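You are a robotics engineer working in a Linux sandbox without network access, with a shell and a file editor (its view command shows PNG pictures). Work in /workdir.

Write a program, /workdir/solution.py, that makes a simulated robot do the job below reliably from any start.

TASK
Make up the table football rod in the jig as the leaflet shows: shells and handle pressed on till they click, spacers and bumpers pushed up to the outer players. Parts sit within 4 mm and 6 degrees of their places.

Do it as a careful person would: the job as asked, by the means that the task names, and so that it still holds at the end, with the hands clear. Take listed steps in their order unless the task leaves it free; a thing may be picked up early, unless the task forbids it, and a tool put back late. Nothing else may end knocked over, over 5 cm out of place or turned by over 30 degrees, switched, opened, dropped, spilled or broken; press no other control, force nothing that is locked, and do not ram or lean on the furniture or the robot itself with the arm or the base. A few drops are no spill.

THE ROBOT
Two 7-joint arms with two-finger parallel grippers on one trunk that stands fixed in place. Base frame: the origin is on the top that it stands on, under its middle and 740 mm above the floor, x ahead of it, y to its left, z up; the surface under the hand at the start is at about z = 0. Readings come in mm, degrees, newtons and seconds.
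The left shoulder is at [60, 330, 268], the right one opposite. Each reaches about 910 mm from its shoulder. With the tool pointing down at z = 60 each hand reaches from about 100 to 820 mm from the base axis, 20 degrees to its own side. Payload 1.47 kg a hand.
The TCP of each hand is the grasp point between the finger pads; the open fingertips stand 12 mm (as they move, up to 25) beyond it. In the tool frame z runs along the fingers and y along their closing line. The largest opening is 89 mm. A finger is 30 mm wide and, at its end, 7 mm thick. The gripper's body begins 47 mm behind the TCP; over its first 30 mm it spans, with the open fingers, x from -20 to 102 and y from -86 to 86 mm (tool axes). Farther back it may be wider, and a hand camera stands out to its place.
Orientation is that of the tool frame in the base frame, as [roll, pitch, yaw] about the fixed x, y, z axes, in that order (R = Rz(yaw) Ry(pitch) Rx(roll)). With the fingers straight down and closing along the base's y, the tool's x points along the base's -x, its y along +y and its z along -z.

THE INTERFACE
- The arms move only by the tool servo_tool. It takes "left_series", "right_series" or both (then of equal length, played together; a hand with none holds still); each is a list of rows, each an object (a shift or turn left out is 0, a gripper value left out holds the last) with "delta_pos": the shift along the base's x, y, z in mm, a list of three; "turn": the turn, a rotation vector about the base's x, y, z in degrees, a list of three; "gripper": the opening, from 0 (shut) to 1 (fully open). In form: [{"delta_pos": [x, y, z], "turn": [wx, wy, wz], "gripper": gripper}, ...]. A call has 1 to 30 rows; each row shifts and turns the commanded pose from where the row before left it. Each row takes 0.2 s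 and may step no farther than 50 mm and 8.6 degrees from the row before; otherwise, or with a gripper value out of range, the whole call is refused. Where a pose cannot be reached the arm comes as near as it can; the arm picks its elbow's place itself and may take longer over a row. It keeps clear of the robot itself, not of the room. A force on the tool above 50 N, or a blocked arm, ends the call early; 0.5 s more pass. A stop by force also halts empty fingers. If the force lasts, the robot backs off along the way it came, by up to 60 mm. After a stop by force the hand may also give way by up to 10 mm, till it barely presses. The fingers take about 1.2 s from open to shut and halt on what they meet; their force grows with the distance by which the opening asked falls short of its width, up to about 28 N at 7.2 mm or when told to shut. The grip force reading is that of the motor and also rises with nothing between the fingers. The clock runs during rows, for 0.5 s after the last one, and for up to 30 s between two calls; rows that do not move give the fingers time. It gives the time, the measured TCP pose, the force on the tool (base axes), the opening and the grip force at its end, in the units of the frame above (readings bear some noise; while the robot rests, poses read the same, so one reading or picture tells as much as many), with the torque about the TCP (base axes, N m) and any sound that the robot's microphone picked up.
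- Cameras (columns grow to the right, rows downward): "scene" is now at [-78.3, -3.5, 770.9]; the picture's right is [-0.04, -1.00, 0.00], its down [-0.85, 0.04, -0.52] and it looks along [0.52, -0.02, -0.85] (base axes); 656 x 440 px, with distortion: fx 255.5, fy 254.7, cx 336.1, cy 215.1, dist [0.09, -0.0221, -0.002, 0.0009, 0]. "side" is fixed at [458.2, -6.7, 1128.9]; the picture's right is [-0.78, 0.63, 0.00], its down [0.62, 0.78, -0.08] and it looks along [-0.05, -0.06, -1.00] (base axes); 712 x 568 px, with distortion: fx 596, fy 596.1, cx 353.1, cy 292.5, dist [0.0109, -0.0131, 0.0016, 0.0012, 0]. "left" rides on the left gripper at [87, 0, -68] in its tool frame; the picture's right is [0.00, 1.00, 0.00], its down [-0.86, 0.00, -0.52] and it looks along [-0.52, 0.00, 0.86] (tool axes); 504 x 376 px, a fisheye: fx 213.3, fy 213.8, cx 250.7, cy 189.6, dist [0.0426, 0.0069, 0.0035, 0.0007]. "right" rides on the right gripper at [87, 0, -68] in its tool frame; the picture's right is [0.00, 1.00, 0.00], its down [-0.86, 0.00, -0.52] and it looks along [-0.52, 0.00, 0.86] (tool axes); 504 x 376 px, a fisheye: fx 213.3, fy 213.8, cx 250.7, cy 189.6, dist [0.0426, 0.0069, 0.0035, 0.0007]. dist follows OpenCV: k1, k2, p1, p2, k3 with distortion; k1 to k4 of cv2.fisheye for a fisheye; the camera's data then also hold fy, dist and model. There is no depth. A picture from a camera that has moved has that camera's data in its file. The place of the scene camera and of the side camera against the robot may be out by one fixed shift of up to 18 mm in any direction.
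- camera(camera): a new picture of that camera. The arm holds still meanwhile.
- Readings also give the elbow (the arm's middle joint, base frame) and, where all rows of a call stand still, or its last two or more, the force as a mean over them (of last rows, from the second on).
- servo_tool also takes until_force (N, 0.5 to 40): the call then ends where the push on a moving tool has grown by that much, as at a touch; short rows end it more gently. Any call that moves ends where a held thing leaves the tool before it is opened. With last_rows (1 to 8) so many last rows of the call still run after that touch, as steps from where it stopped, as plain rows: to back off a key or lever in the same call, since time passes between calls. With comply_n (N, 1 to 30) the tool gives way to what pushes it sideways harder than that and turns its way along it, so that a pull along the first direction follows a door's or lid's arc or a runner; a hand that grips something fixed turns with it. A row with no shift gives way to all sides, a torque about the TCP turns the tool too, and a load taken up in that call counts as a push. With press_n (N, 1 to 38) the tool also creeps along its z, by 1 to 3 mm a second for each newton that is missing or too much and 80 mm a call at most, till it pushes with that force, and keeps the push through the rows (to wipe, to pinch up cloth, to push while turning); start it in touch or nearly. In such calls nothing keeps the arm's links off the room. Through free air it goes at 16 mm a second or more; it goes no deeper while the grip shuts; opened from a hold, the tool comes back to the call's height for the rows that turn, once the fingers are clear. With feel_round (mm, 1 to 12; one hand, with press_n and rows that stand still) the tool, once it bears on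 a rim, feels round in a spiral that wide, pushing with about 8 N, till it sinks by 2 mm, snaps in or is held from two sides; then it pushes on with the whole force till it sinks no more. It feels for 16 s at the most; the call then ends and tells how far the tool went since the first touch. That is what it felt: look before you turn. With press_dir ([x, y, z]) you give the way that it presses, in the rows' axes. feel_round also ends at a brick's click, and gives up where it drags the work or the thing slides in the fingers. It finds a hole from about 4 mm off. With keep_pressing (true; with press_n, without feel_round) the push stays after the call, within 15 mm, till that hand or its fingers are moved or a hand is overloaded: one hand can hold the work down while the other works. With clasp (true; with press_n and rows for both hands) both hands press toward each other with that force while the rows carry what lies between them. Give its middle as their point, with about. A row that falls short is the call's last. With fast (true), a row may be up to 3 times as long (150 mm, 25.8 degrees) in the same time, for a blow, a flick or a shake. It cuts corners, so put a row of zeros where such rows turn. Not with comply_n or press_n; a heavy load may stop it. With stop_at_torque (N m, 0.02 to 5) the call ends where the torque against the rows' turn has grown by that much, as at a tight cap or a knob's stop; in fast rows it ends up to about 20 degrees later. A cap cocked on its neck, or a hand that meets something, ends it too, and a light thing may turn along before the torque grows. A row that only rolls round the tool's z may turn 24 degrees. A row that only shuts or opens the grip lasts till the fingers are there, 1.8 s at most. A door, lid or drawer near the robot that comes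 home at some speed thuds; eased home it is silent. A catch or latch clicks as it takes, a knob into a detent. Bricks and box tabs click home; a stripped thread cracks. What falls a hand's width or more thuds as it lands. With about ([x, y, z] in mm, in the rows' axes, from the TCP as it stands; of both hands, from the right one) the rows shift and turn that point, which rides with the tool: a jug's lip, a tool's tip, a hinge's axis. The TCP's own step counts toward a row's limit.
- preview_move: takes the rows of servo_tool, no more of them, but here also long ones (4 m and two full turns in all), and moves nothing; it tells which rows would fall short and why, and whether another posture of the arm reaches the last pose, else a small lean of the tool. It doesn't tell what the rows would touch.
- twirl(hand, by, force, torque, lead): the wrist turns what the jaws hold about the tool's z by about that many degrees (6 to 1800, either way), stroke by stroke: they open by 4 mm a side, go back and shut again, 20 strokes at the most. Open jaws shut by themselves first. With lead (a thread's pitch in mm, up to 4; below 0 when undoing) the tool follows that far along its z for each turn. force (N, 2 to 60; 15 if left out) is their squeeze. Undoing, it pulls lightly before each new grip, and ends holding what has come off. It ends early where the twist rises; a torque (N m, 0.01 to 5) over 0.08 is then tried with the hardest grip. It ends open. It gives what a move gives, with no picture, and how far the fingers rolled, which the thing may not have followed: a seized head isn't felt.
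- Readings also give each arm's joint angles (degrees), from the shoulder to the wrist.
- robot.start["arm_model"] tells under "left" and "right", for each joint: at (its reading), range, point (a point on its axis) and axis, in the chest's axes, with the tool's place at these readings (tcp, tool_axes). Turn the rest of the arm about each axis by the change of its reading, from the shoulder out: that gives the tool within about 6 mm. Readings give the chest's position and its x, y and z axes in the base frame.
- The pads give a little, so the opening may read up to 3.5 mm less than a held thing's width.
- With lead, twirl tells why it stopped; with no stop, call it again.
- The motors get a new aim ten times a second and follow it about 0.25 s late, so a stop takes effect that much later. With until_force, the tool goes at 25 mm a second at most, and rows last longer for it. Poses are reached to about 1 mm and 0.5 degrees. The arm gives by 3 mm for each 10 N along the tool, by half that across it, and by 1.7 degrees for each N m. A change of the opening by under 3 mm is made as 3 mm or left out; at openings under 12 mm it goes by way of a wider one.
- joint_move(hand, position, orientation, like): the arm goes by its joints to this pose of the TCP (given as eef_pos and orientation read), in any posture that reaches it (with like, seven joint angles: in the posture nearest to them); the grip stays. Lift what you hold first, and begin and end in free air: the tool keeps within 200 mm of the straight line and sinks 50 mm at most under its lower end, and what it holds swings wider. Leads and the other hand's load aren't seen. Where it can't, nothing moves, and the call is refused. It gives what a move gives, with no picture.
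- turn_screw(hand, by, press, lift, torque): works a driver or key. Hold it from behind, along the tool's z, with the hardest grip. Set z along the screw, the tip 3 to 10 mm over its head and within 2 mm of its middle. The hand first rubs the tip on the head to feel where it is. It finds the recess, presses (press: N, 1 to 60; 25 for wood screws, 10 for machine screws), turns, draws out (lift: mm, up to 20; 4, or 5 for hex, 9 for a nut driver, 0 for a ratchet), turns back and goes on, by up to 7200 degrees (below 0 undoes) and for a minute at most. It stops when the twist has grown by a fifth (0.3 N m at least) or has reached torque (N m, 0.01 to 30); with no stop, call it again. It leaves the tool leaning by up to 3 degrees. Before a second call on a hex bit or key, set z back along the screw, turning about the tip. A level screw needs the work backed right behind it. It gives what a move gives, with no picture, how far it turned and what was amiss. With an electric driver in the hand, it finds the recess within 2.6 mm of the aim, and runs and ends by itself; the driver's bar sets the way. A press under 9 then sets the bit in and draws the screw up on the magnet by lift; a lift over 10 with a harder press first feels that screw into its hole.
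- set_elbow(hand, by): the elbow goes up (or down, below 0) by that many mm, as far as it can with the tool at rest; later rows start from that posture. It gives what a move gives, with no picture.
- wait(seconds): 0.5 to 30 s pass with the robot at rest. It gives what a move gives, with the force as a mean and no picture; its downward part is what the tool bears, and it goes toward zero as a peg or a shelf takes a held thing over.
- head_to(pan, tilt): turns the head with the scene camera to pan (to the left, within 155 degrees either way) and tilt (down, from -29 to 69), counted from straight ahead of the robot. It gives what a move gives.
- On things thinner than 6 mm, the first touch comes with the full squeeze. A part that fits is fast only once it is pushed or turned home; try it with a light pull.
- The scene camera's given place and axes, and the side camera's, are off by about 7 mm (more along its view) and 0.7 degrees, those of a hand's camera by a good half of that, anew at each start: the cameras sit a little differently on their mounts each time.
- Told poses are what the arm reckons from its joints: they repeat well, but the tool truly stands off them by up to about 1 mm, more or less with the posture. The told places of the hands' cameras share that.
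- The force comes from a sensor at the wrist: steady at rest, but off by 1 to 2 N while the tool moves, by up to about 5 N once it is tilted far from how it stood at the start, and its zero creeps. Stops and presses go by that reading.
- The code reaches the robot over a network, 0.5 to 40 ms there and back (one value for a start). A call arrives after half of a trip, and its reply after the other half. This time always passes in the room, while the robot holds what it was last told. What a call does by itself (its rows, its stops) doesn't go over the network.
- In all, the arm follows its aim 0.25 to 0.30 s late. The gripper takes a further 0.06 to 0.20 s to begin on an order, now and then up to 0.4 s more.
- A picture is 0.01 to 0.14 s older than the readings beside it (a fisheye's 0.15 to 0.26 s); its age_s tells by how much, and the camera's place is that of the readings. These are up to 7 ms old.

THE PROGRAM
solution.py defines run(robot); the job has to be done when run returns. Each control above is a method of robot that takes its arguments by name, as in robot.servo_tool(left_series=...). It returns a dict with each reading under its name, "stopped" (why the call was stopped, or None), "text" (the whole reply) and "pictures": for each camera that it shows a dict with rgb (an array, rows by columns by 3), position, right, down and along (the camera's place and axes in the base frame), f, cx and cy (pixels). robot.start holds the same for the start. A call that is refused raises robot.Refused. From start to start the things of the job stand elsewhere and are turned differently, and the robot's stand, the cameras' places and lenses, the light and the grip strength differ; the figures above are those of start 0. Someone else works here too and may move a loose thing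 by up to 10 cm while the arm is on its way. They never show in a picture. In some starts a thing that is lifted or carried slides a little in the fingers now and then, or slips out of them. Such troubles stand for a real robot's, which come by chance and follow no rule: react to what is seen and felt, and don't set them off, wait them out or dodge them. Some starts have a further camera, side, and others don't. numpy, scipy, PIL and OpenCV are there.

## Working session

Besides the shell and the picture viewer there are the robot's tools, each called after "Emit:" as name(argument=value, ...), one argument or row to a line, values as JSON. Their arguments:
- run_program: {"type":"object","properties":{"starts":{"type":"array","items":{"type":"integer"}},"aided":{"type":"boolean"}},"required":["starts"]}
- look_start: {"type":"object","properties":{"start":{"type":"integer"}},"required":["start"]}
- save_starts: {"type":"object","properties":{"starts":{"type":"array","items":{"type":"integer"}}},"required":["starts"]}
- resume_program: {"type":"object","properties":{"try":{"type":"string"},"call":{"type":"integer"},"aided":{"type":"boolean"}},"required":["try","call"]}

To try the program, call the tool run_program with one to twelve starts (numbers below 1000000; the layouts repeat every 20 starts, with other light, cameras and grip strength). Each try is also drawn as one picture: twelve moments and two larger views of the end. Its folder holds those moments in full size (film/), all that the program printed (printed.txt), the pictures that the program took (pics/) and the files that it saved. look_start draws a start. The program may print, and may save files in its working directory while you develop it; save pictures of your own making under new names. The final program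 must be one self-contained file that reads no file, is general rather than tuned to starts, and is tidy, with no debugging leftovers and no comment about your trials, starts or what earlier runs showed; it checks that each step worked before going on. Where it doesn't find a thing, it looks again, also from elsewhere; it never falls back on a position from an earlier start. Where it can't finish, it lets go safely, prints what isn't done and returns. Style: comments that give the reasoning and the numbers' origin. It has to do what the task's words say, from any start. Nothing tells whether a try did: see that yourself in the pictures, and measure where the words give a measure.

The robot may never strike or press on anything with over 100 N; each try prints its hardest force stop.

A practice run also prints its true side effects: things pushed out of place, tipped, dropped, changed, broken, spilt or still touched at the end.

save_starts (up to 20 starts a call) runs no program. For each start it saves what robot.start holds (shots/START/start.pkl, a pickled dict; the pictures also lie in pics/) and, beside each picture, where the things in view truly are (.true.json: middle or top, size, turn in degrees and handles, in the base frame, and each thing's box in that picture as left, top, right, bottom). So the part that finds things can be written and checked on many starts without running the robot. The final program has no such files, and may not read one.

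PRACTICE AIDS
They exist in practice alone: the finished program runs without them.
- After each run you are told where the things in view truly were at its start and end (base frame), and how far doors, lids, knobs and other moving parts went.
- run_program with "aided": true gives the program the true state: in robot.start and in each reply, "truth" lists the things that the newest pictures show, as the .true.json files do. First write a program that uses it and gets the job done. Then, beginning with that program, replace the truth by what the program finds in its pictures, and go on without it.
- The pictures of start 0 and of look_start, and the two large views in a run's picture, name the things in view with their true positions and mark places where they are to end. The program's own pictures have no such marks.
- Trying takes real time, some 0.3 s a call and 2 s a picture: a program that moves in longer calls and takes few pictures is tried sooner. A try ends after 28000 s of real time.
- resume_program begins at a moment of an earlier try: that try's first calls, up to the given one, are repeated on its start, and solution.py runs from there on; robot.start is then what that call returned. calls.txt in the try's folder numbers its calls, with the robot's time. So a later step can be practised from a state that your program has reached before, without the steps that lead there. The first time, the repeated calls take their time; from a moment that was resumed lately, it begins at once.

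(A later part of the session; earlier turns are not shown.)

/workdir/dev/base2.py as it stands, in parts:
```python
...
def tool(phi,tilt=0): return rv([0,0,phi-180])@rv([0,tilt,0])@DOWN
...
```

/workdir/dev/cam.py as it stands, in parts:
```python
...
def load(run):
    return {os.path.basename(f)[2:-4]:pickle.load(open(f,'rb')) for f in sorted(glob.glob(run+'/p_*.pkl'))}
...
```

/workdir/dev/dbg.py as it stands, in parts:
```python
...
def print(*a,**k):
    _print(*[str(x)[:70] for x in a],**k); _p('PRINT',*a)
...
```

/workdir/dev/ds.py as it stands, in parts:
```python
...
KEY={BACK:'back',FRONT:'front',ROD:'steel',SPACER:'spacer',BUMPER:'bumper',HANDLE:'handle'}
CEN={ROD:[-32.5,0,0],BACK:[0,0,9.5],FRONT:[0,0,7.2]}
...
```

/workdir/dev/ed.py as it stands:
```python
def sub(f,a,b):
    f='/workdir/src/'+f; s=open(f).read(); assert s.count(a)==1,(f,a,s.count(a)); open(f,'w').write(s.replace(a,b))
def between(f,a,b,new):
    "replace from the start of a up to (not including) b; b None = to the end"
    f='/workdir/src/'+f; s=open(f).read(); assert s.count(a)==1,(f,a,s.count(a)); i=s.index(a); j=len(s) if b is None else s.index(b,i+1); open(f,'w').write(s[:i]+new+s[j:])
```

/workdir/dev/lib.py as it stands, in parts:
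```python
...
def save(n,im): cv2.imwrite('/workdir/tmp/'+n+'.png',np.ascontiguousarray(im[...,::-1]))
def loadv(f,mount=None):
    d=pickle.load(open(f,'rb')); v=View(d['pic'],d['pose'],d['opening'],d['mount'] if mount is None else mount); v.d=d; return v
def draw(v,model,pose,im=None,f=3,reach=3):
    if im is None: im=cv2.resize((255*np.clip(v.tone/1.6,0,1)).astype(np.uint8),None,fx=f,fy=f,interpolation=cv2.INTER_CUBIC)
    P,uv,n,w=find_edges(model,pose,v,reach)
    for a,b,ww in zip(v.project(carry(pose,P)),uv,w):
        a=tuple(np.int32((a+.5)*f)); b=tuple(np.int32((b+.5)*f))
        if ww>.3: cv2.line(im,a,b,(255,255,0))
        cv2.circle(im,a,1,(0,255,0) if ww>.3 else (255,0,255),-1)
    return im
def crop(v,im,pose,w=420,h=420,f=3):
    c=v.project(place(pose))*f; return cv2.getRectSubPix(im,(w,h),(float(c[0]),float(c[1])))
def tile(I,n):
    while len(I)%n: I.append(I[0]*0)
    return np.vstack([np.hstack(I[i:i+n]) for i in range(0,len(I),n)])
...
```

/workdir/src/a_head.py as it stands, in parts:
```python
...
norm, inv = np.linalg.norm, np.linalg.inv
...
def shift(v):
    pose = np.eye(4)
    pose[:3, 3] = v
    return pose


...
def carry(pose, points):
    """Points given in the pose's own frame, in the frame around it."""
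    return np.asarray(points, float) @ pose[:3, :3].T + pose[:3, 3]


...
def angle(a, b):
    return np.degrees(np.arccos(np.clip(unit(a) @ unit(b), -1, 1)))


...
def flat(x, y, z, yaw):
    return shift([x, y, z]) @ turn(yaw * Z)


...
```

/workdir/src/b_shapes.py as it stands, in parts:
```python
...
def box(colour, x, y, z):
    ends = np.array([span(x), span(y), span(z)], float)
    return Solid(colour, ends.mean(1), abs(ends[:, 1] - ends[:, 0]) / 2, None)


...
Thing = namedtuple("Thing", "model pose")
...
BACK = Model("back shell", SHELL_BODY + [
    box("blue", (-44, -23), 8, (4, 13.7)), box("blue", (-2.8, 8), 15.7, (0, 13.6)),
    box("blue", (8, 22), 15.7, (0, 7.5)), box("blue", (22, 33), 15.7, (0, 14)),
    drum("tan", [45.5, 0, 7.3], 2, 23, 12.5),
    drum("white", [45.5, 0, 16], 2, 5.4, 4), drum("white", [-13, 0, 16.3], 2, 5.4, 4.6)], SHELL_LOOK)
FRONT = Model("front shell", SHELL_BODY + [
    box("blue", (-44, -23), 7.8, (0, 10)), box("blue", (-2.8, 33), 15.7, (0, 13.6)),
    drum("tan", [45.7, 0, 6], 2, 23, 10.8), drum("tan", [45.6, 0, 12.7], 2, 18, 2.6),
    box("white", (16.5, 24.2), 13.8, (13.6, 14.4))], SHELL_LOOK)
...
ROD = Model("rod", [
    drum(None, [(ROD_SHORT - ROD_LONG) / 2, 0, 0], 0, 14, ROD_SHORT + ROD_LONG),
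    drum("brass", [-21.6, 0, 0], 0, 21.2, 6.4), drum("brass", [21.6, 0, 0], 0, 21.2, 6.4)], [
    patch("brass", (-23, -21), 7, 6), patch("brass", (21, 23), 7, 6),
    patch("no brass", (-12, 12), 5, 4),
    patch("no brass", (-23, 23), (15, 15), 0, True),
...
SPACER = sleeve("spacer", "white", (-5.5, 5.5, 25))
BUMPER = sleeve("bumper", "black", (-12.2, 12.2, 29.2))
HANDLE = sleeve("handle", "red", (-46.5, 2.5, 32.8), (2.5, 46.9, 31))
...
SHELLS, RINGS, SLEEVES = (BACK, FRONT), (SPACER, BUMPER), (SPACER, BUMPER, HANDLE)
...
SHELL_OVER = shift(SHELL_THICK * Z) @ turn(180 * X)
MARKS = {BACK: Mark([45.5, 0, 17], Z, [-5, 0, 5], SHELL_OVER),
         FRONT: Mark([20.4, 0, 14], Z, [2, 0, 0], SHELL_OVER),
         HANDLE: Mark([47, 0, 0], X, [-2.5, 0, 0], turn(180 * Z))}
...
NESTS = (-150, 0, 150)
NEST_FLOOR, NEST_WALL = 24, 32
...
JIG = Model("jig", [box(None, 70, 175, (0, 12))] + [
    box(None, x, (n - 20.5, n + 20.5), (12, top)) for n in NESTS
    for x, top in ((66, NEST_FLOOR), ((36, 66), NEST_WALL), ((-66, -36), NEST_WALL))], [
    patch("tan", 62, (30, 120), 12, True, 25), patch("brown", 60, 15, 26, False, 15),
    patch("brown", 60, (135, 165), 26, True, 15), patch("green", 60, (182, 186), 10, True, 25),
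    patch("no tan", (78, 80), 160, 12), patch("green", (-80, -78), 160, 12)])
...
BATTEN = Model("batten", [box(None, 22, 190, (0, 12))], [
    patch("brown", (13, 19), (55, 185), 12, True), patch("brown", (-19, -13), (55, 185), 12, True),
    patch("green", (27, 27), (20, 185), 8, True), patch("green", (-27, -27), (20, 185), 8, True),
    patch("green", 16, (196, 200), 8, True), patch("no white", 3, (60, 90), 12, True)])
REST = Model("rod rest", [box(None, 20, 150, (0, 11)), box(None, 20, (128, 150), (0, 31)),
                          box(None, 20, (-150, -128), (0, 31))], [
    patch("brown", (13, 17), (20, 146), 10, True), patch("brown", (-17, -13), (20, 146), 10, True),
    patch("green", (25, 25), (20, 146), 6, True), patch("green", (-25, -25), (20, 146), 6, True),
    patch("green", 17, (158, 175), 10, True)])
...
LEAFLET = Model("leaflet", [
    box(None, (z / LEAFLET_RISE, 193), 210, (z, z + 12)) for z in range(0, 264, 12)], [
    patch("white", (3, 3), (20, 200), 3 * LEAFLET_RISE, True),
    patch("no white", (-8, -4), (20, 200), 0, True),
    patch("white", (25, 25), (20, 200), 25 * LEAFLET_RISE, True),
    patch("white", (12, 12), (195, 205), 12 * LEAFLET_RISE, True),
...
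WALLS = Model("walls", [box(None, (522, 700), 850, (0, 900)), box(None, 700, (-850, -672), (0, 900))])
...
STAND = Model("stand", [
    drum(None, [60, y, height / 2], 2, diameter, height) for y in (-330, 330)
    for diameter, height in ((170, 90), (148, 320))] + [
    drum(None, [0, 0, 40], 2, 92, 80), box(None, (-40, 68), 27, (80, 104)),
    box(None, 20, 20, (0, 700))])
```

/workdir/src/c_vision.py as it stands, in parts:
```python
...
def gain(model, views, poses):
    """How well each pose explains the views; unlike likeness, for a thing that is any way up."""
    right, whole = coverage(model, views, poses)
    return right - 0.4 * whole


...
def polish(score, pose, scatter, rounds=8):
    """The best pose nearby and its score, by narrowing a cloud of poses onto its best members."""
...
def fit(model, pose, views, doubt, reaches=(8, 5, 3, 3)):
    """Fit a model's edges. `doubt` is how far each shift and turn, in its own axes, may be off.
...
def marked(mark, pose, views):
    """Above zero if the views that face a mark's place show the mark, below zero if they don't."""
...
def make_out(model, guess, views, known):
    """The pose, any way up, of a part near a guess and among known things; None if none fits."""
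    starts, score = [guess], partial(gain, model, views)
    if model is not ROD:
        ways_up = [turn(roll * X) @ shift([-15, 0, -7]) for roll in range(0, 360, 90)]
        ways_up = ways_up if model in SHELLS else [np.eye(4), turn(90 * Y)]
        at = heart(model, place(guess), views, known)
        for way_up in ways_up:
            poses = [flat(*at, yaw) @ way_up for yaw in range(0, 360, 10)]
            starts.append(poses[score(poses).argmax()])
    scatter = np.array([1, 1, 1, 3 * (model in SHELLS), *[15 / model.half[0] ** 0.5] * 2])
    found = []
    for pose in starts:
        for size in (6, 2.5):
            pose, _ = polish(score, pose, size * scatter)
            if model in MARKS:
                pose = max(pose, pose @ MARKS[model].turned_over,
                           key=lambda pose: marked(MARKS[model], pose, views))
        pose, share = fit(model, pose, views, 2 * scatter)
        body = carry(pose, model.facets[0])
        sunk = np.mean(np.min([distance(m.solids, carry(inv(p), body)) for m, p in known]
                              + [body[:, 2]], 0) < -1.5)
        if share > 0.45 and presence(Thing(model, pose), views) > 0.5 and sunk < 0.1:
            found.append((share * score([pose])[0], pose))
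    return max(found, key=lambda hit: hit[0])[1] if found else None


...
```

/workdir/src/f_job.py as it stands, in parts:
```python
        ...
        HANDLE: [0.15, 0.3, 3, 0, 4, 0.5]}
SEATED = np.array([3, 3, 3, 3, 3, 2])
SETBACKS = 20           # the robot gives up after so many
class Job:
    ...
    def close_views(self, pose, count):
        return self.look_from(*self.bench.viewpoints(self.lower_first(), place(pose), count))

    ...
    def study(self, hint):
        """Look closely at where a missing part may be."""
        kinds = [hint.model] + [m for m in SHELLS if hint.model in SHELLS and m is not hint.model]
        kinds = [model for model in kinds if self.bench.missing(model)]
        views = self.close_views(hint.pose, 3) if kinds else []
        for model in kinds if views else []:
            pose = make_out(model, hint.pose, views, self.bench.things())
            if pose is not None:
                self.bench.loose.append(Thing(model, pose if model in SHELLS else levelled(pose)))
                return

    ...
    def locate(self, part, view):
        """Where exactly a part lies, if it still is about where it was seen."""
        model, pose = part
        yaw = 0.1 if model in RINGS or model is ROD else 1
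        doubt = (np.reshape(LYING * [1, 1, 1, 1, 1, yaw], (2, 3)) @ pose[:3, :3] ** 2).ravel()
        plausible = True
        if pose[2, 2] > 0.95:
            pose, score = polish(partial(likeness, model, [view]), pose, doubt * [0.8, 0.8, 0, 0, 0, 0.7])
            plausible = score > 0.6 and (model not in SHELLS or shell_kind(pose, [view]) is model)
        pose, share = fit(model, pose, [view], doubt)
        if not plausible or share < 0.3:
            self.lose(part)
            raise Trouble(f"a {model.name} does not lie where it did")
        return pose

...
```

```bash
cd /workdir/dev && cat > s1.py <<'E'
# replay the studies of runs against the truth:  s1.py 'glob' [all]
from lib import *
from ds import KEY,CEN
MM={m.name:m for m in (BACK,FRONT,ROD,SPACER,BUMPER,HANDLE,STAND,JIG,WALLS,LEAFLET,BATTEN,REST)}
def studies(pat):
    for r in sorted(glob.glob('../runs/'+pat)):
        if not os.path.exists(r+'/studies.pkl'): continue
        for name,guess,vs,known in pickle.load(open(r+'/studies.pkl','rb')):
            yield r[8:],MM[name],guess,vs,[Thing(MM[n],p) for n,p in known]
def views(r,vs): return [loadv(f'../runs/{r}/v_{n:03d}.pkl') for n in vs]
def judge(m,p,guess,V):
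    c=carry(guess if p is None else p,CEN.get(m,[0,0,0])); T=[x for v in V for x in v.d['truth'] if KEY[m] in x['name']]
    if not T: return p is None,'no truth'
    x=min(T,key=lambda x:norm(x['centre']-c)); t='true %s t%d'%(np.array(x['centre']),x['tilt'])
    if p is None: return False,'NONE, %.0f from guess '%norm((x['centre']-c)[:2])+t
    tilt=angle(p[:3,2],Z) if m in SHELLS else angle(p[:3,0],Z); dt=abs(tilt-x['tilt'])
    if m not in SHELLS: dt=min(dt,abs(180-tilt-x['tilt']))
    return norm(c-x['centre'])<2.5 and dt<7,'err %s dtilt %.0f '%((c-x['centre']).round(1),dt)+t
if __name__=='__main__':
    n=g=0
    for r,m,guess,vs,known in studies(sys.argv[1]):
        V=views(r,vs); t=time.time(); ok,s=judge(m,make_out(m,guess,V,known),guess,V); n+=1; g+=ok
        if not ok or len(sys.argv)>2: print(r,m.name,vs[0],s)
    print(g,'of',n,'good; %.1f s each'%(time.time()-t))
E
python3 s1.py '021_*'; cat > /tmp/q.py <<'E'
import sys; sys.path.insert(0,'/workdir/dev')
from s1 import *
I=[]
for r,m,guess,vs,known in studies('021_start26'):
    if vs[0] in (30,38):
        V=views(r,vs); p=make_out(m,guess,V,known); print(marked(MARKS[m],p,V),marked(MARKS[m],p@SHELL_OVER,V),gain(m,V,[p,p@SHELL_OVER]))
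        for v in V[:2]: I.append(crop(v,draw(v,m,p),p,300,400))
v=loadv('../runs/021_start26/v_049.pkl'); p=flat(457.5,273.8,0,-135); I.append(crop(v,draw(v,BACK,p),p,300,400))
save('v',tile(I,5))
E
python3 /tmp/q.py
```

```text
021_start26 back shell 30 err [-0.9  1.1 -3.4] dtilt 177 true [231. 237.  10.] t0
021_start26 back shell 38 err [ 1.1 -0.1 -5.8] dtilt 177 true [496. 339.  10.] t0
021_start26 back shell 57 NONE, 1 from guess true [ 240. -140.   34.] t0
021_start26 back shell 66 NONE, 11 from guess true [ 240. -140.   34.] t0
021_start26 back shell 69 err [  51.3 -169.7  -29.4] dtilt 179 true [ 240. -140.   34.] t0
021_start36 back shell 35 err [-0.1 -0.5 -4.7] dtilt 180 true [252. 193.  10.] t0
021_start36 back shell 66 NONE, 0 from guess true [140. 110.  34.] t180
021_start36 back shell 75 NONE, 23 from guess true [140. 110.  34.] t180
021_start36 back shell 78 NONE, 25 from guess true [140. -40.  34.] t0
021_start36 back shell 81 NONE, 27 from guess true [140. -40.  34.] t0
021_start36 back shell 88 NONE, 21 from guess true [140. 110.  34.] t180
021_start36 back shell 91 NONE, 25 from guess true [140. -40.  34.] t0
021_start36 back shell 94 NONE, 24 from guess true [140. -40.  34.] t0
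021_start36 back shell 101 NONE, 27 from guess true [ 140. -190.   34.] t0
021_start36 back shell 104 NONE, 33 from guess true [140. -40.  34.] t0
021_start36 back shell 107 NONE, 32 from guess true [140. 110.  34.] t180
021_start36 back shell 119 NONE, 23 from guess true [140. 110.  34.] t180
021_start36 back shell 122 NONE, 24 from guess true [140. -40.  34.] t0
021_start36 back shell 125 NONE, 26 from guess true [140. -40.  34.] t0
021_start36 back shell 132 NONE, 20 from guess true [140. 110.  34.] t180
021_start36 back shell 135 NONE, 24 from guess true [140. -40.  34.] t0
021_start36 back shell 138 err [-0.2 -0.6 -0. ] dtilt 19 true [140. 110.  34.] t180
021_start36 back shell 146 NONE, 1 from guess true [140. 110.  34.] t180
021_start36 back shell 155 NONE, 22 from guess true [140. 110.  34.] t180
021_start36 back shell 158 NONE, 23 from guess true [140. -40.  34.] t0
021_start36 back shell 161 NONE, 27 from guess true [140. -40.  34.] t0
021_start36 back shell 168 NONE, 20 from guess true [140. 110.  34.] t180
021_start36 back shell 171 NONE, 25 from guess true [140. -40.  34.] t0
021_start36 back shell 174 NONE, 23 from guess true [140. -40.  34.] t0
021_start36 back shell 181 NONE, 34 from guess true [140. -40.  34.] t0
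021_start36 back shell 184 NONE, 34 from guess true [140. -40.  34.] t0
021_start36 back shell 187 NONE, 32 from guess true [140. 110.  34.] t180
021_start36 back shell 196 NONE, 23 from guess true [140. 110.  34.] t180
021_start36 back shell 199 NONE, 24 from guess true [140. -40.  34.] t0
021_start36 back shell 202 NONE, 27 from guess true [140. -40.  34.] t0
021_start36 back shell 209 NONE, 20 from guess true [140. 110.  34.] t180
021_start36 back shell 212 NONE, 24 from guess true [140. -40.  34.] t0
021_start36 back shell 215 NONE, 23 from guess true [140. -40.  34.] t0
021_start36 back shell 222 NONE, 35 from guess true [140. -40.  34.] t0
021_start36 back shell 225 NONE, 35 from guess true [140. -40.  34.] t0
021_start36 back shell 228 NONE, 31 from guess true [140. 110.  34.] t180
021_start36 back shell 240 err [ 0.5 -0.7 -0.5] dtilt 9 true [140. 110.  34.] t180
021_start36 back shell 286 err [0.2 0.6 8.2] dtilt 175 true [ 140. -190.   34.] t0
14 of 57 good; 1.7 s each
0.0 0.833350841885734 [236.81 218.07]
0.0 1.1063902075542718 [239.15 219.98]
```

View /workdir/tmp/v.png

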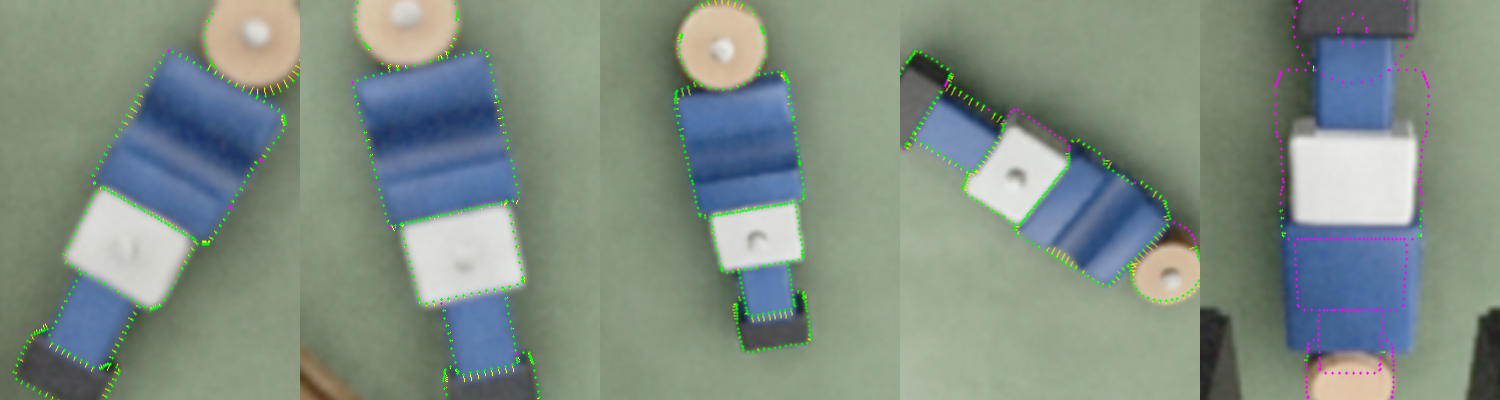

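```bash
cd /workdir && cat > lg.sh <<'E'
#!/bin/bash
# lg.sh run [width] -> filtered log (long tap series cut to 2)
sed -E 's/stops so far: [0-9]+, the hardest at [0-9]+ N ?//; s/; the commanded pose is now the measured one//' runs/$1/log.txt | grep -vE '! (servo_tool|joint_move|set_elbow|wait) *$' | sed -E 's/ +/ /g; s/\[ /[/g; s/ \]/]/g; s/-0\. /0 /g; s/([0-9])\.([] ])/\1\2/g; s/^(c[0-9]+) [0-9]+s/\1/; s/ shell//' | awk '/feel (lay|thread)/{n++; if(n>2){last=$0; next}} !/feel (lay|thread)/{if(n>2)print "  ..." n " " last; n=0} {print}' | cut -c1-${2:-150}
E
./lg.sh 021_start24 | grep -A8 "TAKE.*handle" | grep -E "handle|thread|bring" | grep -v set_down | head -34; echo; ./lg.sh 021_start20 | grep -A7 "TAKE right bumper" | grep -E "bumper|thread"
```

```text
c407 TAKE right handle cost 39 w 33 [455.2 -109.2 25.7] tw -88/1 -> [254.7 -392.6 38] tw 90/10
c410 fit locate handle [60] [-1.5 0.5 -0.4 0 -0.4 0.4] share 0.71 pres 0.95 err [-0.3 0.8 -1.6] -0.1 tilt 89
c417 fit see_load handle [61] [0 -0.3 2.8 0 -4.3 0.2] share 0.85 pres 0.94 err [0.6 -0.7 0.9] -89.7 tilt 90
c421 feel thread r [0 22 0] -> True went [-0.3 10.7 0.2] at [255.9 -435.5 48.4] F [-0.3 -0.5 -0.3] g 32.8
c423 feel thread r [0 22 0] -> True went [0.3 11 0.5] at [257.7 -435.2 49.5] F [-0.7 -0.9 -0.4] g 32.8
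  ...21 c461 feel thread r [0 22 0] -> True went [-0.4 11.1 0.3] at [254.5 -435.1 52.8] F [-0.8 -0.9 0.2] g 32.8
c462 PRINT Setback: the handle does not go over the rod's end.
c525 TAKE right handle cost 49 w 33 [454.7 -108.2 25.4] tw -88/1 -> [254.7 -392.6 38] tw 90/20
c528 fit locate handle [72] [-0.5 0.7 -0.2 0 -0.3 1.9] share 0.75 pres 0.95 err [0.3 1.1 -1.9] 20.6 tilt 89
c535 fit see_load handle [73] [0 -0.3 1.5 0 -3.4 -1.3] share 0.84 pres 0.90 err [0.5 -1.3 -0.4] 87.6 tilt 91
c539 feel thread r [0 22 0] -> True went [0.8 10.4 -0.1] at [259.2 -437.1 49] F [-0.2 -0.9 0.1] g 32.5
c541 feel thread r [0 22 0] -> True went [0.6 10.5 0.3] at [260.3 -437 50] F [-0.3 -0.7 0.3] g 32.5
  ...21 c579 feel thread r [0 22 0] -> True went [-0.2 11 0.4] at [257.7 -436.5 54] F [-0.4 -0.6 0.2] g 32.5
c580 PRINT Setback: the handle does not go over the rod's end.
c643 TAKE right handle cost 59 w 33 [455.3 -108.9 25.1] tw 94/1 -> [254.7 -392.6 38] tw -90/10
c646 fit locate handle [84] [2.7 -0.2 -0.3 0 0 1] share 0.86 pres 1.00 err [0.1 -1.1 -2.1] -26.8 tilt 89
c653 fit see_load handle [85] [0.2 0.2 -0.6 0 -3.1 -0.7] share 0.84 pres 0.86 err [0.3 1 -2.7] 86.9 tilt 90
c657 feel thread r [0 22 0] -> True went [-0.3 13.2 0.2] at [256.9 -434.5 51.3] F [-0.7 -1.1 -0.3] g 32.8
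c659 feel thread r [0 22 0] -> True went [0.1 13.1 0.6] at [258.5 -434.6 52.5] F [-0.7 -0.5 0.3] g 32.8
  ...21 c697 feel thread r [0 22 0] -> True went [-0.2 13.5 0.5] at [255.7 -434.2 55.9] F [-0.7 -0.5 0.4] g 32.8
c698 PRINT Setback: the handle does not go over the rod's end.
c763 TAKE right handle cost 59 w 33 [456.1 -111.1 24.9] tw -86/1 -> [254.7 -392.6 38] tw 90/30
c766 fit locate handle [96] [-2.5 0.4 0.1 0 -0.1 1.8] share 0.78 pres 0.96 err [-0.1 1.7 -2] -79.1 tilt 89
c773 fit see_load handle [97] [0 -0.4 2.4 0 -3.3 -0.3] share 0.88 pres 0.92 err [0.9 -0.9 0.5] 87.9 tilt 91
c777 feel thread r [0 22 0] -> True went [-0.4 10.7 -0.1] at [259.1 -436.5 47] F [-0.4 -1.1 -0.1] g 32.5
c779 feel thread r [0 22 0] -> True went [0 10.5 -0.3] at [260.9 -436.7 47.2] F [-0.5 -0.9 0.2] g 32.5
  ...21 c817 feel thread r [0 22 0] -> True went [0.3 11.1 0.2] at [260.1 -436.1 51.8] F [-0.4 -1.1 0.4] g 32.5
c818 PRINT Setback: the handle does not go over the rod's end.
c882 TAKE right handle cost 70 w 33 [455.9 -109.3 25] tw -85/1 -> [254.7 -392.6 38] tw 90/40
c885 fit locate handle [108] [-2.2 0.1 0.1 0 -0.1 0.9] share 0.70 pres 0.96 err [-0.8 1.4 -1.9] -87.6 tilt 90
c892 fit see_load handle [109] [0 -0.3 2.5 0 -3.3 0] share 0.89 pres 0.91 err [0.6 -0.6 0.3] 86.8 tilt 91
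c896 feel thread r [0 22 0] -> True went [-0.6 10.7 -0.4] at [260.4 -435.7 45.6] F [0 -1.2 0.3] g 31.9
c898 feel thread r [0 22 0] -> True went [0.1 10.9 0.1] at [262.5 -435.5 46.2] F [0.2 -1.3 0.3] g 31.9
  ...21 c936 feel thread r [0 22 0] -> True went [0.1 11.1 0.4] at [262.1 -435.3 50.7] F [0.2 -1.3 0.2] g 31.9

c369 TAKE right bumper cost 28 w 30 [437.2 -322.4 25] tw 89/0 -> [254.9 -281.3 38] tw 90/10
c372 fit locate bumper [58] [-6.4 1.3 0.2 0 0 0] share 0.88 pres 0.97 err [0.3 0 0.2] -89.7 tilt 90
c379 fit see_load bumper [59] [0 0 -0.5 0 0 -0] share 0.96 pres 0.97 err [0.4 -0.4 0.1] -88.1 tilt 90
c382 feel thread r [0 22 0] -> True went [0.4 14.1 0.2] at [257.2 -398.8 51.5] F [-0.3 -0.1 -0.5] g 29.1
c384 feel thread r [0 22 0] -> True went [-0.1 14.1 -0.4] at [257.9 -398.8 51.7] F [0.1 0.5 -0.8] g 29.6
  ...21 c422 feel thread r [0 22 0] -> True went [0.2 12.3 0.3] at [255.7 -400.6 55.9] F [-0.1 -1.3 0] g 29.6
c423 PRINT Setback: the right bumper does not go over the rod's end.
c486 TAKE right bumper cost 38 w 30 [436.3 -323 25.2] tw 89/0 -> [254.9 -281.3 38] tw 90/20
c489 fit locate bumper [70] [-3.5 1 0.2 0 0 -0] share 0.93 pres 0.96 err [0.5 0.1 0.3] -84.6 tilt 90
c496 fit see_load bumper [71] [0 0 -0.5 0 0 0] share 0.96 pres 0.96 err [0.2 0.5 -0] -89.9 tilt 90
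c499 feel thread r [0 22 0] -> True went [0.9 14.3 -0.5] at [260.1 -399.4 50.5] F [0.2 -0.6 -0.3] g 29.1
c501 feel thread r [0 22 0] -> False went [-0.3 22.5 -0] at [260.2 -391.2 51.6] F [0.1 -0.3 -1] g 29.6
c512 PUSH the right bumper short -0.9 snapped False tw 90/10 seat-truth err [-0.1 -1.3 1] 89.9 tilt 90
```

```bash
cd /workdir && f(){ grep "feel thread" runs/$1/log.txt | awk -v a=$2 -v b=$3 '{c=substr($1,2)+0} c>=a&&c<=b' | sed -E 's/.*(True|False).* at \[ *([-0-9.]+) +([-0-9.]+) +([-0-9.]+) *\].* g (.*)/\2 \3 \4 g\5/' | paste - - - -; echo; }; f 021_start20 380 423; f 021_start24 420 462; f 021_start24 655 698;  ./lg.sh 021_start24 | tail -32 | grep -E "handle|thread" | cut -c1-140; echo; for r in 20 24 35 37; do grep -E "TAKE.*(spacer|bumper|handle)|feel thread" runs/021_start$r/log.txt | awk '/TAKE/{printf "%s %s%s:",n?n:"",substr($4,1,1),substr($5,1,2); n=0} /thread/{n++} END{print n}'; done
```

```text
257.2 -398.8 51.5 g29.1	257.9 -398.8 51.7 g29.6	256.3 -399.9 53. g29.6	257.3 -399.2 50.4 g29.6
255.8 -399.3 50.7 g29.6	257.6 -399.7 52.8 g29.6	256.3 -399.2 50.3 g29.6	258. -399.1 50.4 g29.6
255.7 -400.8 51.8 g29.6	258.3 -400.4 53.2 g29.6	256.3 -400.7 55.1 g29.6	256.8 -400.8 47.7 g29.6
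255.4 -401. 49.1 g29.6	258.7 -399.9 52.9 g29.6	255.4 -401. 53.6 g29.6	258.9 -399.9 49.4 g29.6
253.8 -400.9 49.4 g29.6	257.6 -400.5 55.2 g29.6	256.1 -400.7 47.3 g29.6	259.8 -400.8 54.8 g29.6
255.7 -400.6 55.9 g29.6			

255.9 -435.5 48.4 g32.8	257.7 -435.2 49.5 g32.8	255.1 -435.6 48.9 g32.8	257.2 -435.6 47.3 g32.8
255. -435.6 47.6 g32.8	256.6 -435.2 50.1 g32.8	256.1 -435.7 46. g32.8	257.9 -435.4 47.8 g32.8
253.9 -435.5 48.9 g32.8	258.3 -435.4 51.3 g32.8	255.6 -435.3 50.9 g32.8	256.5 -435.4 45.1 g32.8
254.4 -435.7 45.4 g32.8	258.9 -435.2 49.8 g32.8	253.8 -435.3 51.1 g32.8	258.1 -435.6 45.7 g32.8
253.9 -435.7 46.1 g32.8	256.9 -435. 53.1 g32.8	256.1 -435.6 43.6 g32.8	259. -435.2 51.7 g32.8
254.5 -435.1 52.8 g32.8			

256.9 -434.5 51.3 g32.8	258.5 -434.6 52.5 g32.8	256.4 -434.4 51.5 g32.8	257.4 -434.6 50.2 g32.8
256.4 -434.6 50.3 g32.8	257.5 -434.6 52.9 g32.8	257. -434.5 49.8 g32.8	258.9 -434.6 50.2 g32.8
255.2 -434.6 51.5 g32.8	259.1 -434.4 54.3 g32.8	256.6 -434.5 54.4 g32.8	257.6 -434.7 47.5 g32.8
255.6 -434.7 48. g32.8	259.4 -434.4 53.2 g32.8	255.8 -434.5 53.4 g32.8	258.2 -434.4 49.1 g32.8
255.5 -434.7 49. g32.8	257.8 -434.5 54.7 g32.8	256.7 -434.7 47.3 g32.8	259.9 -434.5 55.2 g32.8
255.7 -434.2 55.9 g32.8			

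c1115 PRINT Setback: no hand can bring the handle to its place.
c1125 STUDY handle [132, 133, 134] [456.1 -111.5 24.8] -> [456.6 -110.3 25.6] up [0 0 1] err [-0.4 -0.3 -1.4] -83.5 tilt 88
c1167 TAKE right handle cost 79 w 33 [456.6 -110.3 25.6] tw -87/0 -> [254.7 -392.6 38] tw -90/10
c1170 fit locate handle [143] [1.3 -0.2 -0.1 0 0.3 0.8] share 0.85 pres 0.97 err [-0.3 0.4 -1.5] -82.7 tilt 88
c1177 fit see_load handle [144] [0.2 0.3 1.9 0 2.5 -0.4] share 0.76 pres 0.90 err [0 0.5 0.8] -60.7 tilt 88
c1181 feel thread r [0 22 0] -> False went [0.8 23.6 0.5] at [257.8 -424.3 49.8] F [-0.7 -0.2 0.2] g 31.9
c1195 PUSH the handle short -0.7 snapped True tw -90/0 seat-truth err [-2.3 -2.6 0] 90.0 tilt 90

 lsp:1 rsp:1 lbu:1 rbu:21 rbu:2 rha:1
 lsp:1 rsp:1 lbu:4 rbu:5 rha:21 rha:21 rha:21 rha:21 rha:21 rha:21 rha:1
 lsp:4 rsp:1 rbu:3 rbu:4 rha:21 rha:21 rha:21 rha:21 rha:1
 lsp:1 rsp:1 lbu:4 rbu:2 rha:1
```

```bash
cd /workdir/dev && cat > /tmp/q.py <<'E'
import sys; sys.path.insert(0,'/workdir/dev')
from s1 import *
I=[]
for r,n in (('021_start24',22),('021_start24',23),('021_start24',24),('021_start24',61),('021_start24',85)):
    v=views(r,[n])[0]; x=[x for x in v.d['truth'] if 'handle' in x['name']][0]; print(x)
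    p=flat(*x['centre'],92 if n<30 else 90)
    I.append(crop(v,draw(v,HANDLE,p,f=2,reach=5),p,280,420,2))
for n in range(60,120):
    d=pickle.load(open(f'../runs/021_start35/v_{n:03d}.pkl','rb'))
    if d['load'] and d['load'][0]=='handle': break
v=views('021_start35',[n])[0]; p=v.tool@d['load'][1]; I.append(crop(v,draw(v,HANDLE,p,f=2,reach=5),p,280,420,2))
save('v',tile(I,6))
E
python3 /tmp/q.py; cd ..; ./lg.sh 021_start35 | grep -E "(see_load|STUDY) handle"; cat dev/m2.py | head -40
```

```text
{'name': 'rod handle', 'centre': [455.0, -109.0, 27.0], 'size': [34.0, 34.0, 95.0], 'yaw': -88.0, 'tilt': 89, 'foot_top_z': [9.0, 45.0]}
{'name': 'rod handle', 'centre': [455.0, -109.0, 27.0], 'size': [34.0, 34.0, 95.0], 'yaw': -88.0, 'tilt': 89, 'foot_top_z': [9.0, 45.0]}
{'name': 'rod handle', 'centre': [455.0, -109.0, 27.0], 'size': [34.0, 34.0, 95.0], 'yaw': -88.0, 'tilt': 89, 'foot_top_z': [9.0, 45.0]}
{'name': 'rod handle', 'centre': [259.0, -447.0, 67.0], 'size': [34.0, 34.0, 95.0], 'yaw': 179.0, 'tilt': 90, 'foot_top_z': [48.0, 87.0]}
{'name': 'rod handle', 'centre': [258.0, -449.0, 68.0], 'size': [34.0, 34.0, 95.0], 'yaw': -178.0, 'tilt': 90, 'foot_top_z': [48.0, 88.0]}
c75 STUDY handle [22, 23, 24] [324.2 -174.9 26.5] -> [321.8 -175.3 26.5] up [0 0 1] err [-0.2 0.7 -0.5] -1.1 tilt 89
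c453 fit see_load handle [62] [0.2 0.2 1.7 0 -2.6 0.5] share 0.52 pres 0.92 err [0.6 0.5 0.8] 87.2 tilt 90
c579 fit see_load handle [74] [0.2 -0.2 2.2 0 -2.5 -0.4] share 0.59 pres 0.92 err [0.7 0.6 1.3] 86.2 tilt 91
c704 fit see_load handle [86] [0.2 0.2 0.8 0 -1.5 0.4] share 0.56 pres 0.92 err [0.5 1 1] 88.5 tilt 90
c825 fit see_load handle [98] [0 -0.1 1.4 0 1.1 -0.4] share 0.93 pres 0.75 err [0.4 0.4 0.3] 89.5 tilt 91
c943 STUDY handle [109, 110, 111] [323.1 -175.3 26.3] -> [323.1 -174 25.3] up [0 0 1] err [0.1 0 -1.7] -77.2 tilt 89
c1000 STUDY handle [120, 121, 122] [323.1 -174 25.3] -> [323 -174.2 26.2] up [0 0 1] err [0 -0.2 -0.8] -77.5 tilt 89
c1057 fit see_load handle [132] [0 -0.1 0.9 0 2.2 -0.3] share 0.95 pres 0.79 err [-0.4 3 -0.5] 89.0 tilt 89
from ds import *
import inspect
src=open('../src/c_vision.py').read(); a=src.index('def find_edges'); b=src.index('def fit(')
exec(src[a:b].replace('def find_edges','def fe').replace('    if not len(points):\n','    global OWN; OWN=owner[keep]\n    if not len(points):\n'))
D=pickle.load(open('../tmp/ds.pkl','rb'))
HANDLE.solids=[drum('red',[-22.5,0,0],0,33.5,50),drum('red',[25,0,0],0,30.5,45)]
for name in sys.argv[1:]:
    m=M[name]; S=[d for d in D if d['name']==name and d['tilt'] in(0,88,89,90)]
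    if len(S)>90: S=[S[i] for i in np.random.default_rng(0).permutation(len(S))[:90]]
    V=[loadv(d['f'],d['mount']) for d in S]; sol0=list(m.solids); n=len(sol0); th=np.zeros((n,5)); X6=np.zeros((len(S),6)); SG=np.array([.5,.5,.4,.3,.3,.4])
    if m in SLEEVES: SG[3:]=[.01,.7,1]
    def basis(s):
        # middle x, middle z, three sizes
        B=np.zeros((5,2,3)); B[0,0,0]=1; B[1,0,2]=m in SHELLS
        if s.axis is None: B[2:,1]=np.eye(3)
        else: B[2,1,s.axis]=1; B[3,1]=np.arange(3)!=s.axis
        if m in RINGS: B[0]=0
        return B
    Bs=np.array([basis(s) for s in sol0])
    for it,reach in enumerate((6,4,3,3)):
        H=np.eye(5*n)/.5**2*5; g=H@th.ravel(); st=[]; rs=[]
        for k,(d,v) in enumerate(zip(S,V)):
            P=lambda x:d['true']@shift((x*SG)[:3])@turn((x*SG)[3:])
            pts,uv,nr,w=fe(m,P(X6[k]),v,reach); own=OWN
            if w.sum()<5: st.append(None); continue
            f=lambda x,p:((v.project(carry(P(x),p))-uv)*nr).sum(1)
            r=f(X6[k],pts); w=w/(1+(3*r/reach)**2)*.3
            Jx=np.array([f(X6[k]+.01*e,pts)-r for e in np.eye(6)])/.01
            G=np.array([f(X6[k],pts+.01*e)-r for e in np.eye(3)]).T/.01
            u=(pts-np.array([s.middle for s in m.solids])[own])/np.array([s.half for s in m.solids])[own]
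            Jt=np.zeros((len(pts),n,5)); Jt[np.arange(len(pts)),own]=((Bs[own][:,:,0]+Bs[own][:,:,1]*u[:,None])*G[:,None]).sum(-1); Jt=Jt.reshape(len(pts),-1).T
            A=inv(Jx*w@Jx.T+np.eye(6)); C=Jt*w@Jx.T; bx=Jx*w@r+X6[k]
            H+=Jt*w@Jt.T-C@A@C.T; g+=Jt*w@r-C@A@bx; st.append((A,C,bx)); rs.append(np.average(abs(r),weights=w))
        dt=-np.linalg.solve(H,g); th+=dt.reshape(n,5)
        for k,s in enumerate(st):
            if s: X6[k]-=s[0]@(s[2]+s[1].T@dt)
        m.solids=[s._replace(middle=s.middle+t@B[:,0],half=s.half+t@B[:,1]) for s,t,B in zip(sol0,th,Bs)]
        print(name,it,'%.2f'%np.mean(rs),(X6*SG).mean(0),(X6*SG).std(0)) if it in(0,3) else 0
    for a,s in zip(sol0,m.solids): print('  ',s.colour,s.axis,'x %.1f %.1f y %.1f z %.1f %.1f'%(s.middle[0]-s.half[0],s.middle[0]+s.half[0],s.half[1],s.middle[2]-s.half[2],s.middle[2]+s.half[2]))
    pickle.dump([tuple(s) for s in m.solids],open(f'../tmp/sol_{name[:2]}.pkl','wb'))
```

View /workdir/tmp/v.png

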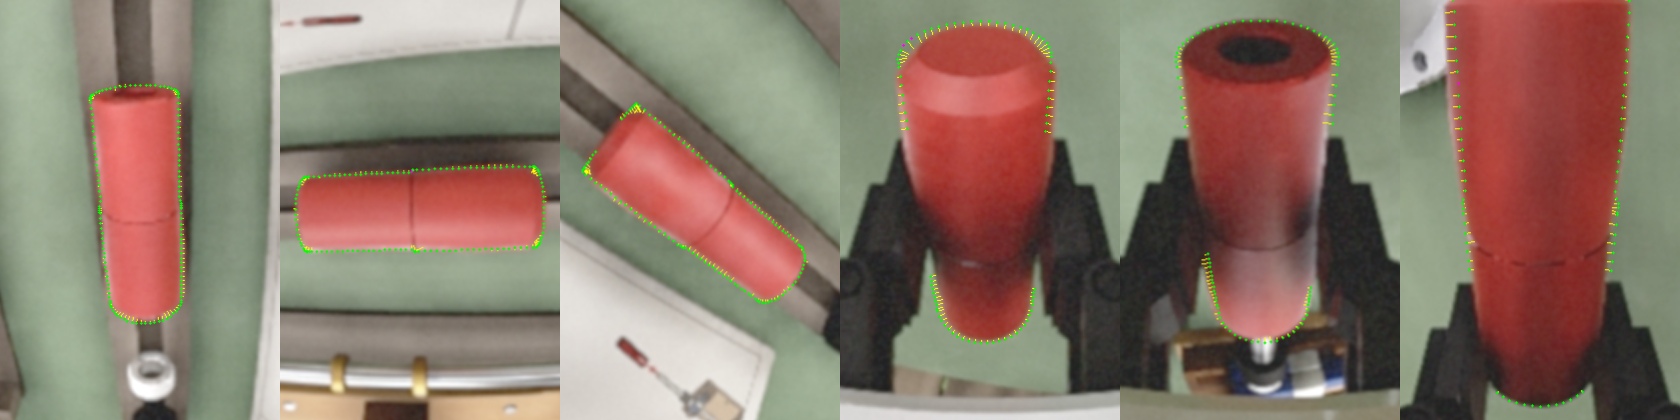

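```bash
cd /workdir/dev && python3 - <<'E'
from ed import *
between('c_vision.py','''    found = []
    for pose in starts:''','''        body = carry(pose, model.facets''','''    found, mark = [], MARKS.get(model)
    for pose in starts:
        for size in (6, 2.5):
            pose, _ = polish(score, pose, size * scatter)
        twins = [pose, pose @ mark.turned_over] if mark else [pose]
        pose, share = max((fit(model, twin, views, 2 * scatter, (10, 6, 4, 3, 3)) for twin in twins),
                          key=lambda hit: hit[1] + (3 * marked(mark, hit[0], views) if mark else 0))
''')
sub('b_shapes.py','''    box(None, x, (n - 20.5, n + 20.5), (12, top)) for n in NESTS
    for x, top in ((66, NEST_FLOOR), ((36, 66), NEST_WALL), ((-66, -36), NEST_WALL))], [''','''    box(None, 66, (n - 20.5, n + 20.5), (12, NEST_FLOOR)) for n in NESTS] + [
    box(None, (end * x, end * 66), (n + a, n + b), (12, NEST_WALL)) for n in NESTS for end in (-1, 1)
    for x, a, b in ((36, -20.5, -12.5), (58, -12.5, 12.5), (36, 12.5, 20.5))], [''')
sub('f_job.py','SEATED = np.array([3, 3, 3, 3, 3, 2])','SEATED = np.array([3, 3, 3, 0.2, 2, 2])')
sub('f_job.py','''        views = self.close_views(hint.pose, 3) if kinds else []''','''        spot = shift(MARKS[HANDLE].at if hint.model is HANDLE else 0 * X)
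        views = self.close_views(hint.pose @ spot, 3) if kinds else []''')
sub('f_job.py','''        if not plausible or share < 0.3:''','''        if not plausible or share < 0.3 or (model in MARKS and marked(MARKS[model], pose, [view]) < -0.25):''')
E
cat > /tmp/q.py <<'E'
import sys; sys.path.insert(0,'/workdir/dev')
from s1 import *
D=[d for d in pickle.load(open('../tmp/ds.pkl','rb')) if '021_' not in d['f']]
for r,m,guess,vs,known in studies('021_*'):
    if m is HANDLE and vs[0]==22:
        for n in vs:
            f=f'../runs/{r}/v_{n:03d}.pkl'; x=[x for x in pickle.load(open(f,'rb'))['truth'] if 'handle' in x['name']][0]
            p=flat(*x['centre'],x['yaw']+180); D.append(dict(who='locate',name='handle',f=f,mount=None,prior=p,true=p,tilt=x['tilt'],s=r,n=n))
pickle.dump(D,open('../tmp/ds.pkl','wb'))
E
python3 /tmp/q.py; sed -i "s/^HANDLE.solids=.*/HANDLE.solids=[drum('red',[-44.5,0,0],0,26,6),drum('red',[-19.5,0,0],0,33.5,44),drum('red',[13,0,0],0,32,21),drum('red',[35.5,0,0],0,30.5,24)]; HANDLE.paint=np.array([2]*4)/" m2.py; python3 m2.py handle; cd ..; for r in 20 24 35 36 37 26; do ./lg.sh 021_start$r | grep -B1 -E "not lie in its seat|jaws shut|met something" | grep -v "^--" | grep -v PRINT; done; grep -h "fit inspect" runs/021_start{20,24,35}/log.txt | sed -E 's/.*inspect (\w+).*\] \[(.*)\] share (\S+) pres (\S+).*/\1 \2 \3 \4/' | python3 -c "
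import sys,numpy as np
R={}
for l in sys.stdin: a=l.split(); R.setdefault(a[0],[]).append(list(map(float,a[1:])))
for k,a in R.items(): print(k,len(a),np.min(a,0).tolist(),np.max(a,0).tolist())"
```

```text
handle 0 0.80 [-0.05 -0.08  0.01  0.    0.24 -0.17] [0.3  0.29 0.21 0.   0.24 0.57]
handle 3 0.36 [-0.08 -0.11  0.01  0.    0.21 -0.17] [0.34 0.32 0.21 0.   0.22 0.66]
   red 0 x -47.1 -41.5 y 12.9 z -12.9 12.9
   red 0 x -42.2 2.2 y 16.7 z -16.7 16.7
   red 0 x 2.5 23.6 y 15.9 z -15.9 15.9
   red 0 x 23.5 47.1 y 15.5 z -15.5 15.5
c147 feel descend r [0 0 -28] -> True went [-0.3 1 -18.7] at [251.8 229.6 37.2] F [-0.1 0 0.3] g 45.5
c398 fit inspect back [64, 65] [-0.3 -0.3 4.7 -0.9 0.3 0.2] share 0.77 pres 0.76 err [0.1 -0.3 4.2] 0.1 tilt 180
c600 fit locate back [145] [-0.7 0.2 1.8 0.1 -0.4 -1.2] share 0.58 pres 0.66 err [-1 -1.4 -1.7] 0.5 tilt 180
c1122 fit inspect front [279, 280] [0.7 0.6 0.9 3.2 -2.6 -0.2] share 0.91 pres 0.80 err [0.1 0.1 0.1] -0.3 tilt 1
c1133 fit inspect back [284, 285] [1.4 0.5 12.8 2 -4.5 0.1] share 0.68 pres 0.77 err [0.3 0 12.3] -1.0 tilt 0
c148 fit inspect back [35, 36] [0 -0.1 3 1 0.4 -0.1] share 0.84 pres 0.79 err [0 -0.2 2.5] -0.2 tilt 0
c362 fit inspect back [55, 56] [0.8 1 1.4 3.8 -0.9 0.4] share 0.77 pres 0.77 err [0.3 0.7 0.9] 0.3 tilt 0
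back 9 [-1.2, -0.2, -1.1, -0.8, -1.0, -0.3, 0.86, 0.72] [0.9, 0.5, 0.9, 1.0, 0.9, 0.3, 0.98, 0.79]
rod 35 [-0.2, -0.7, -1.7, 0.0, -0.1, -0.1, 0.44, 0.4] [2.4, 1.5, 0.1, 0.0, 0.1, 0.1, 0.68, 0.67]
front 60 [-0.6, -1.4, -1.2, -1.6, -2.2, -0.3, 0.8, 0.72] [1.6, 1.2, 1.6, 3.5, 0.4, 0.8, 0.93, 0.83]
```

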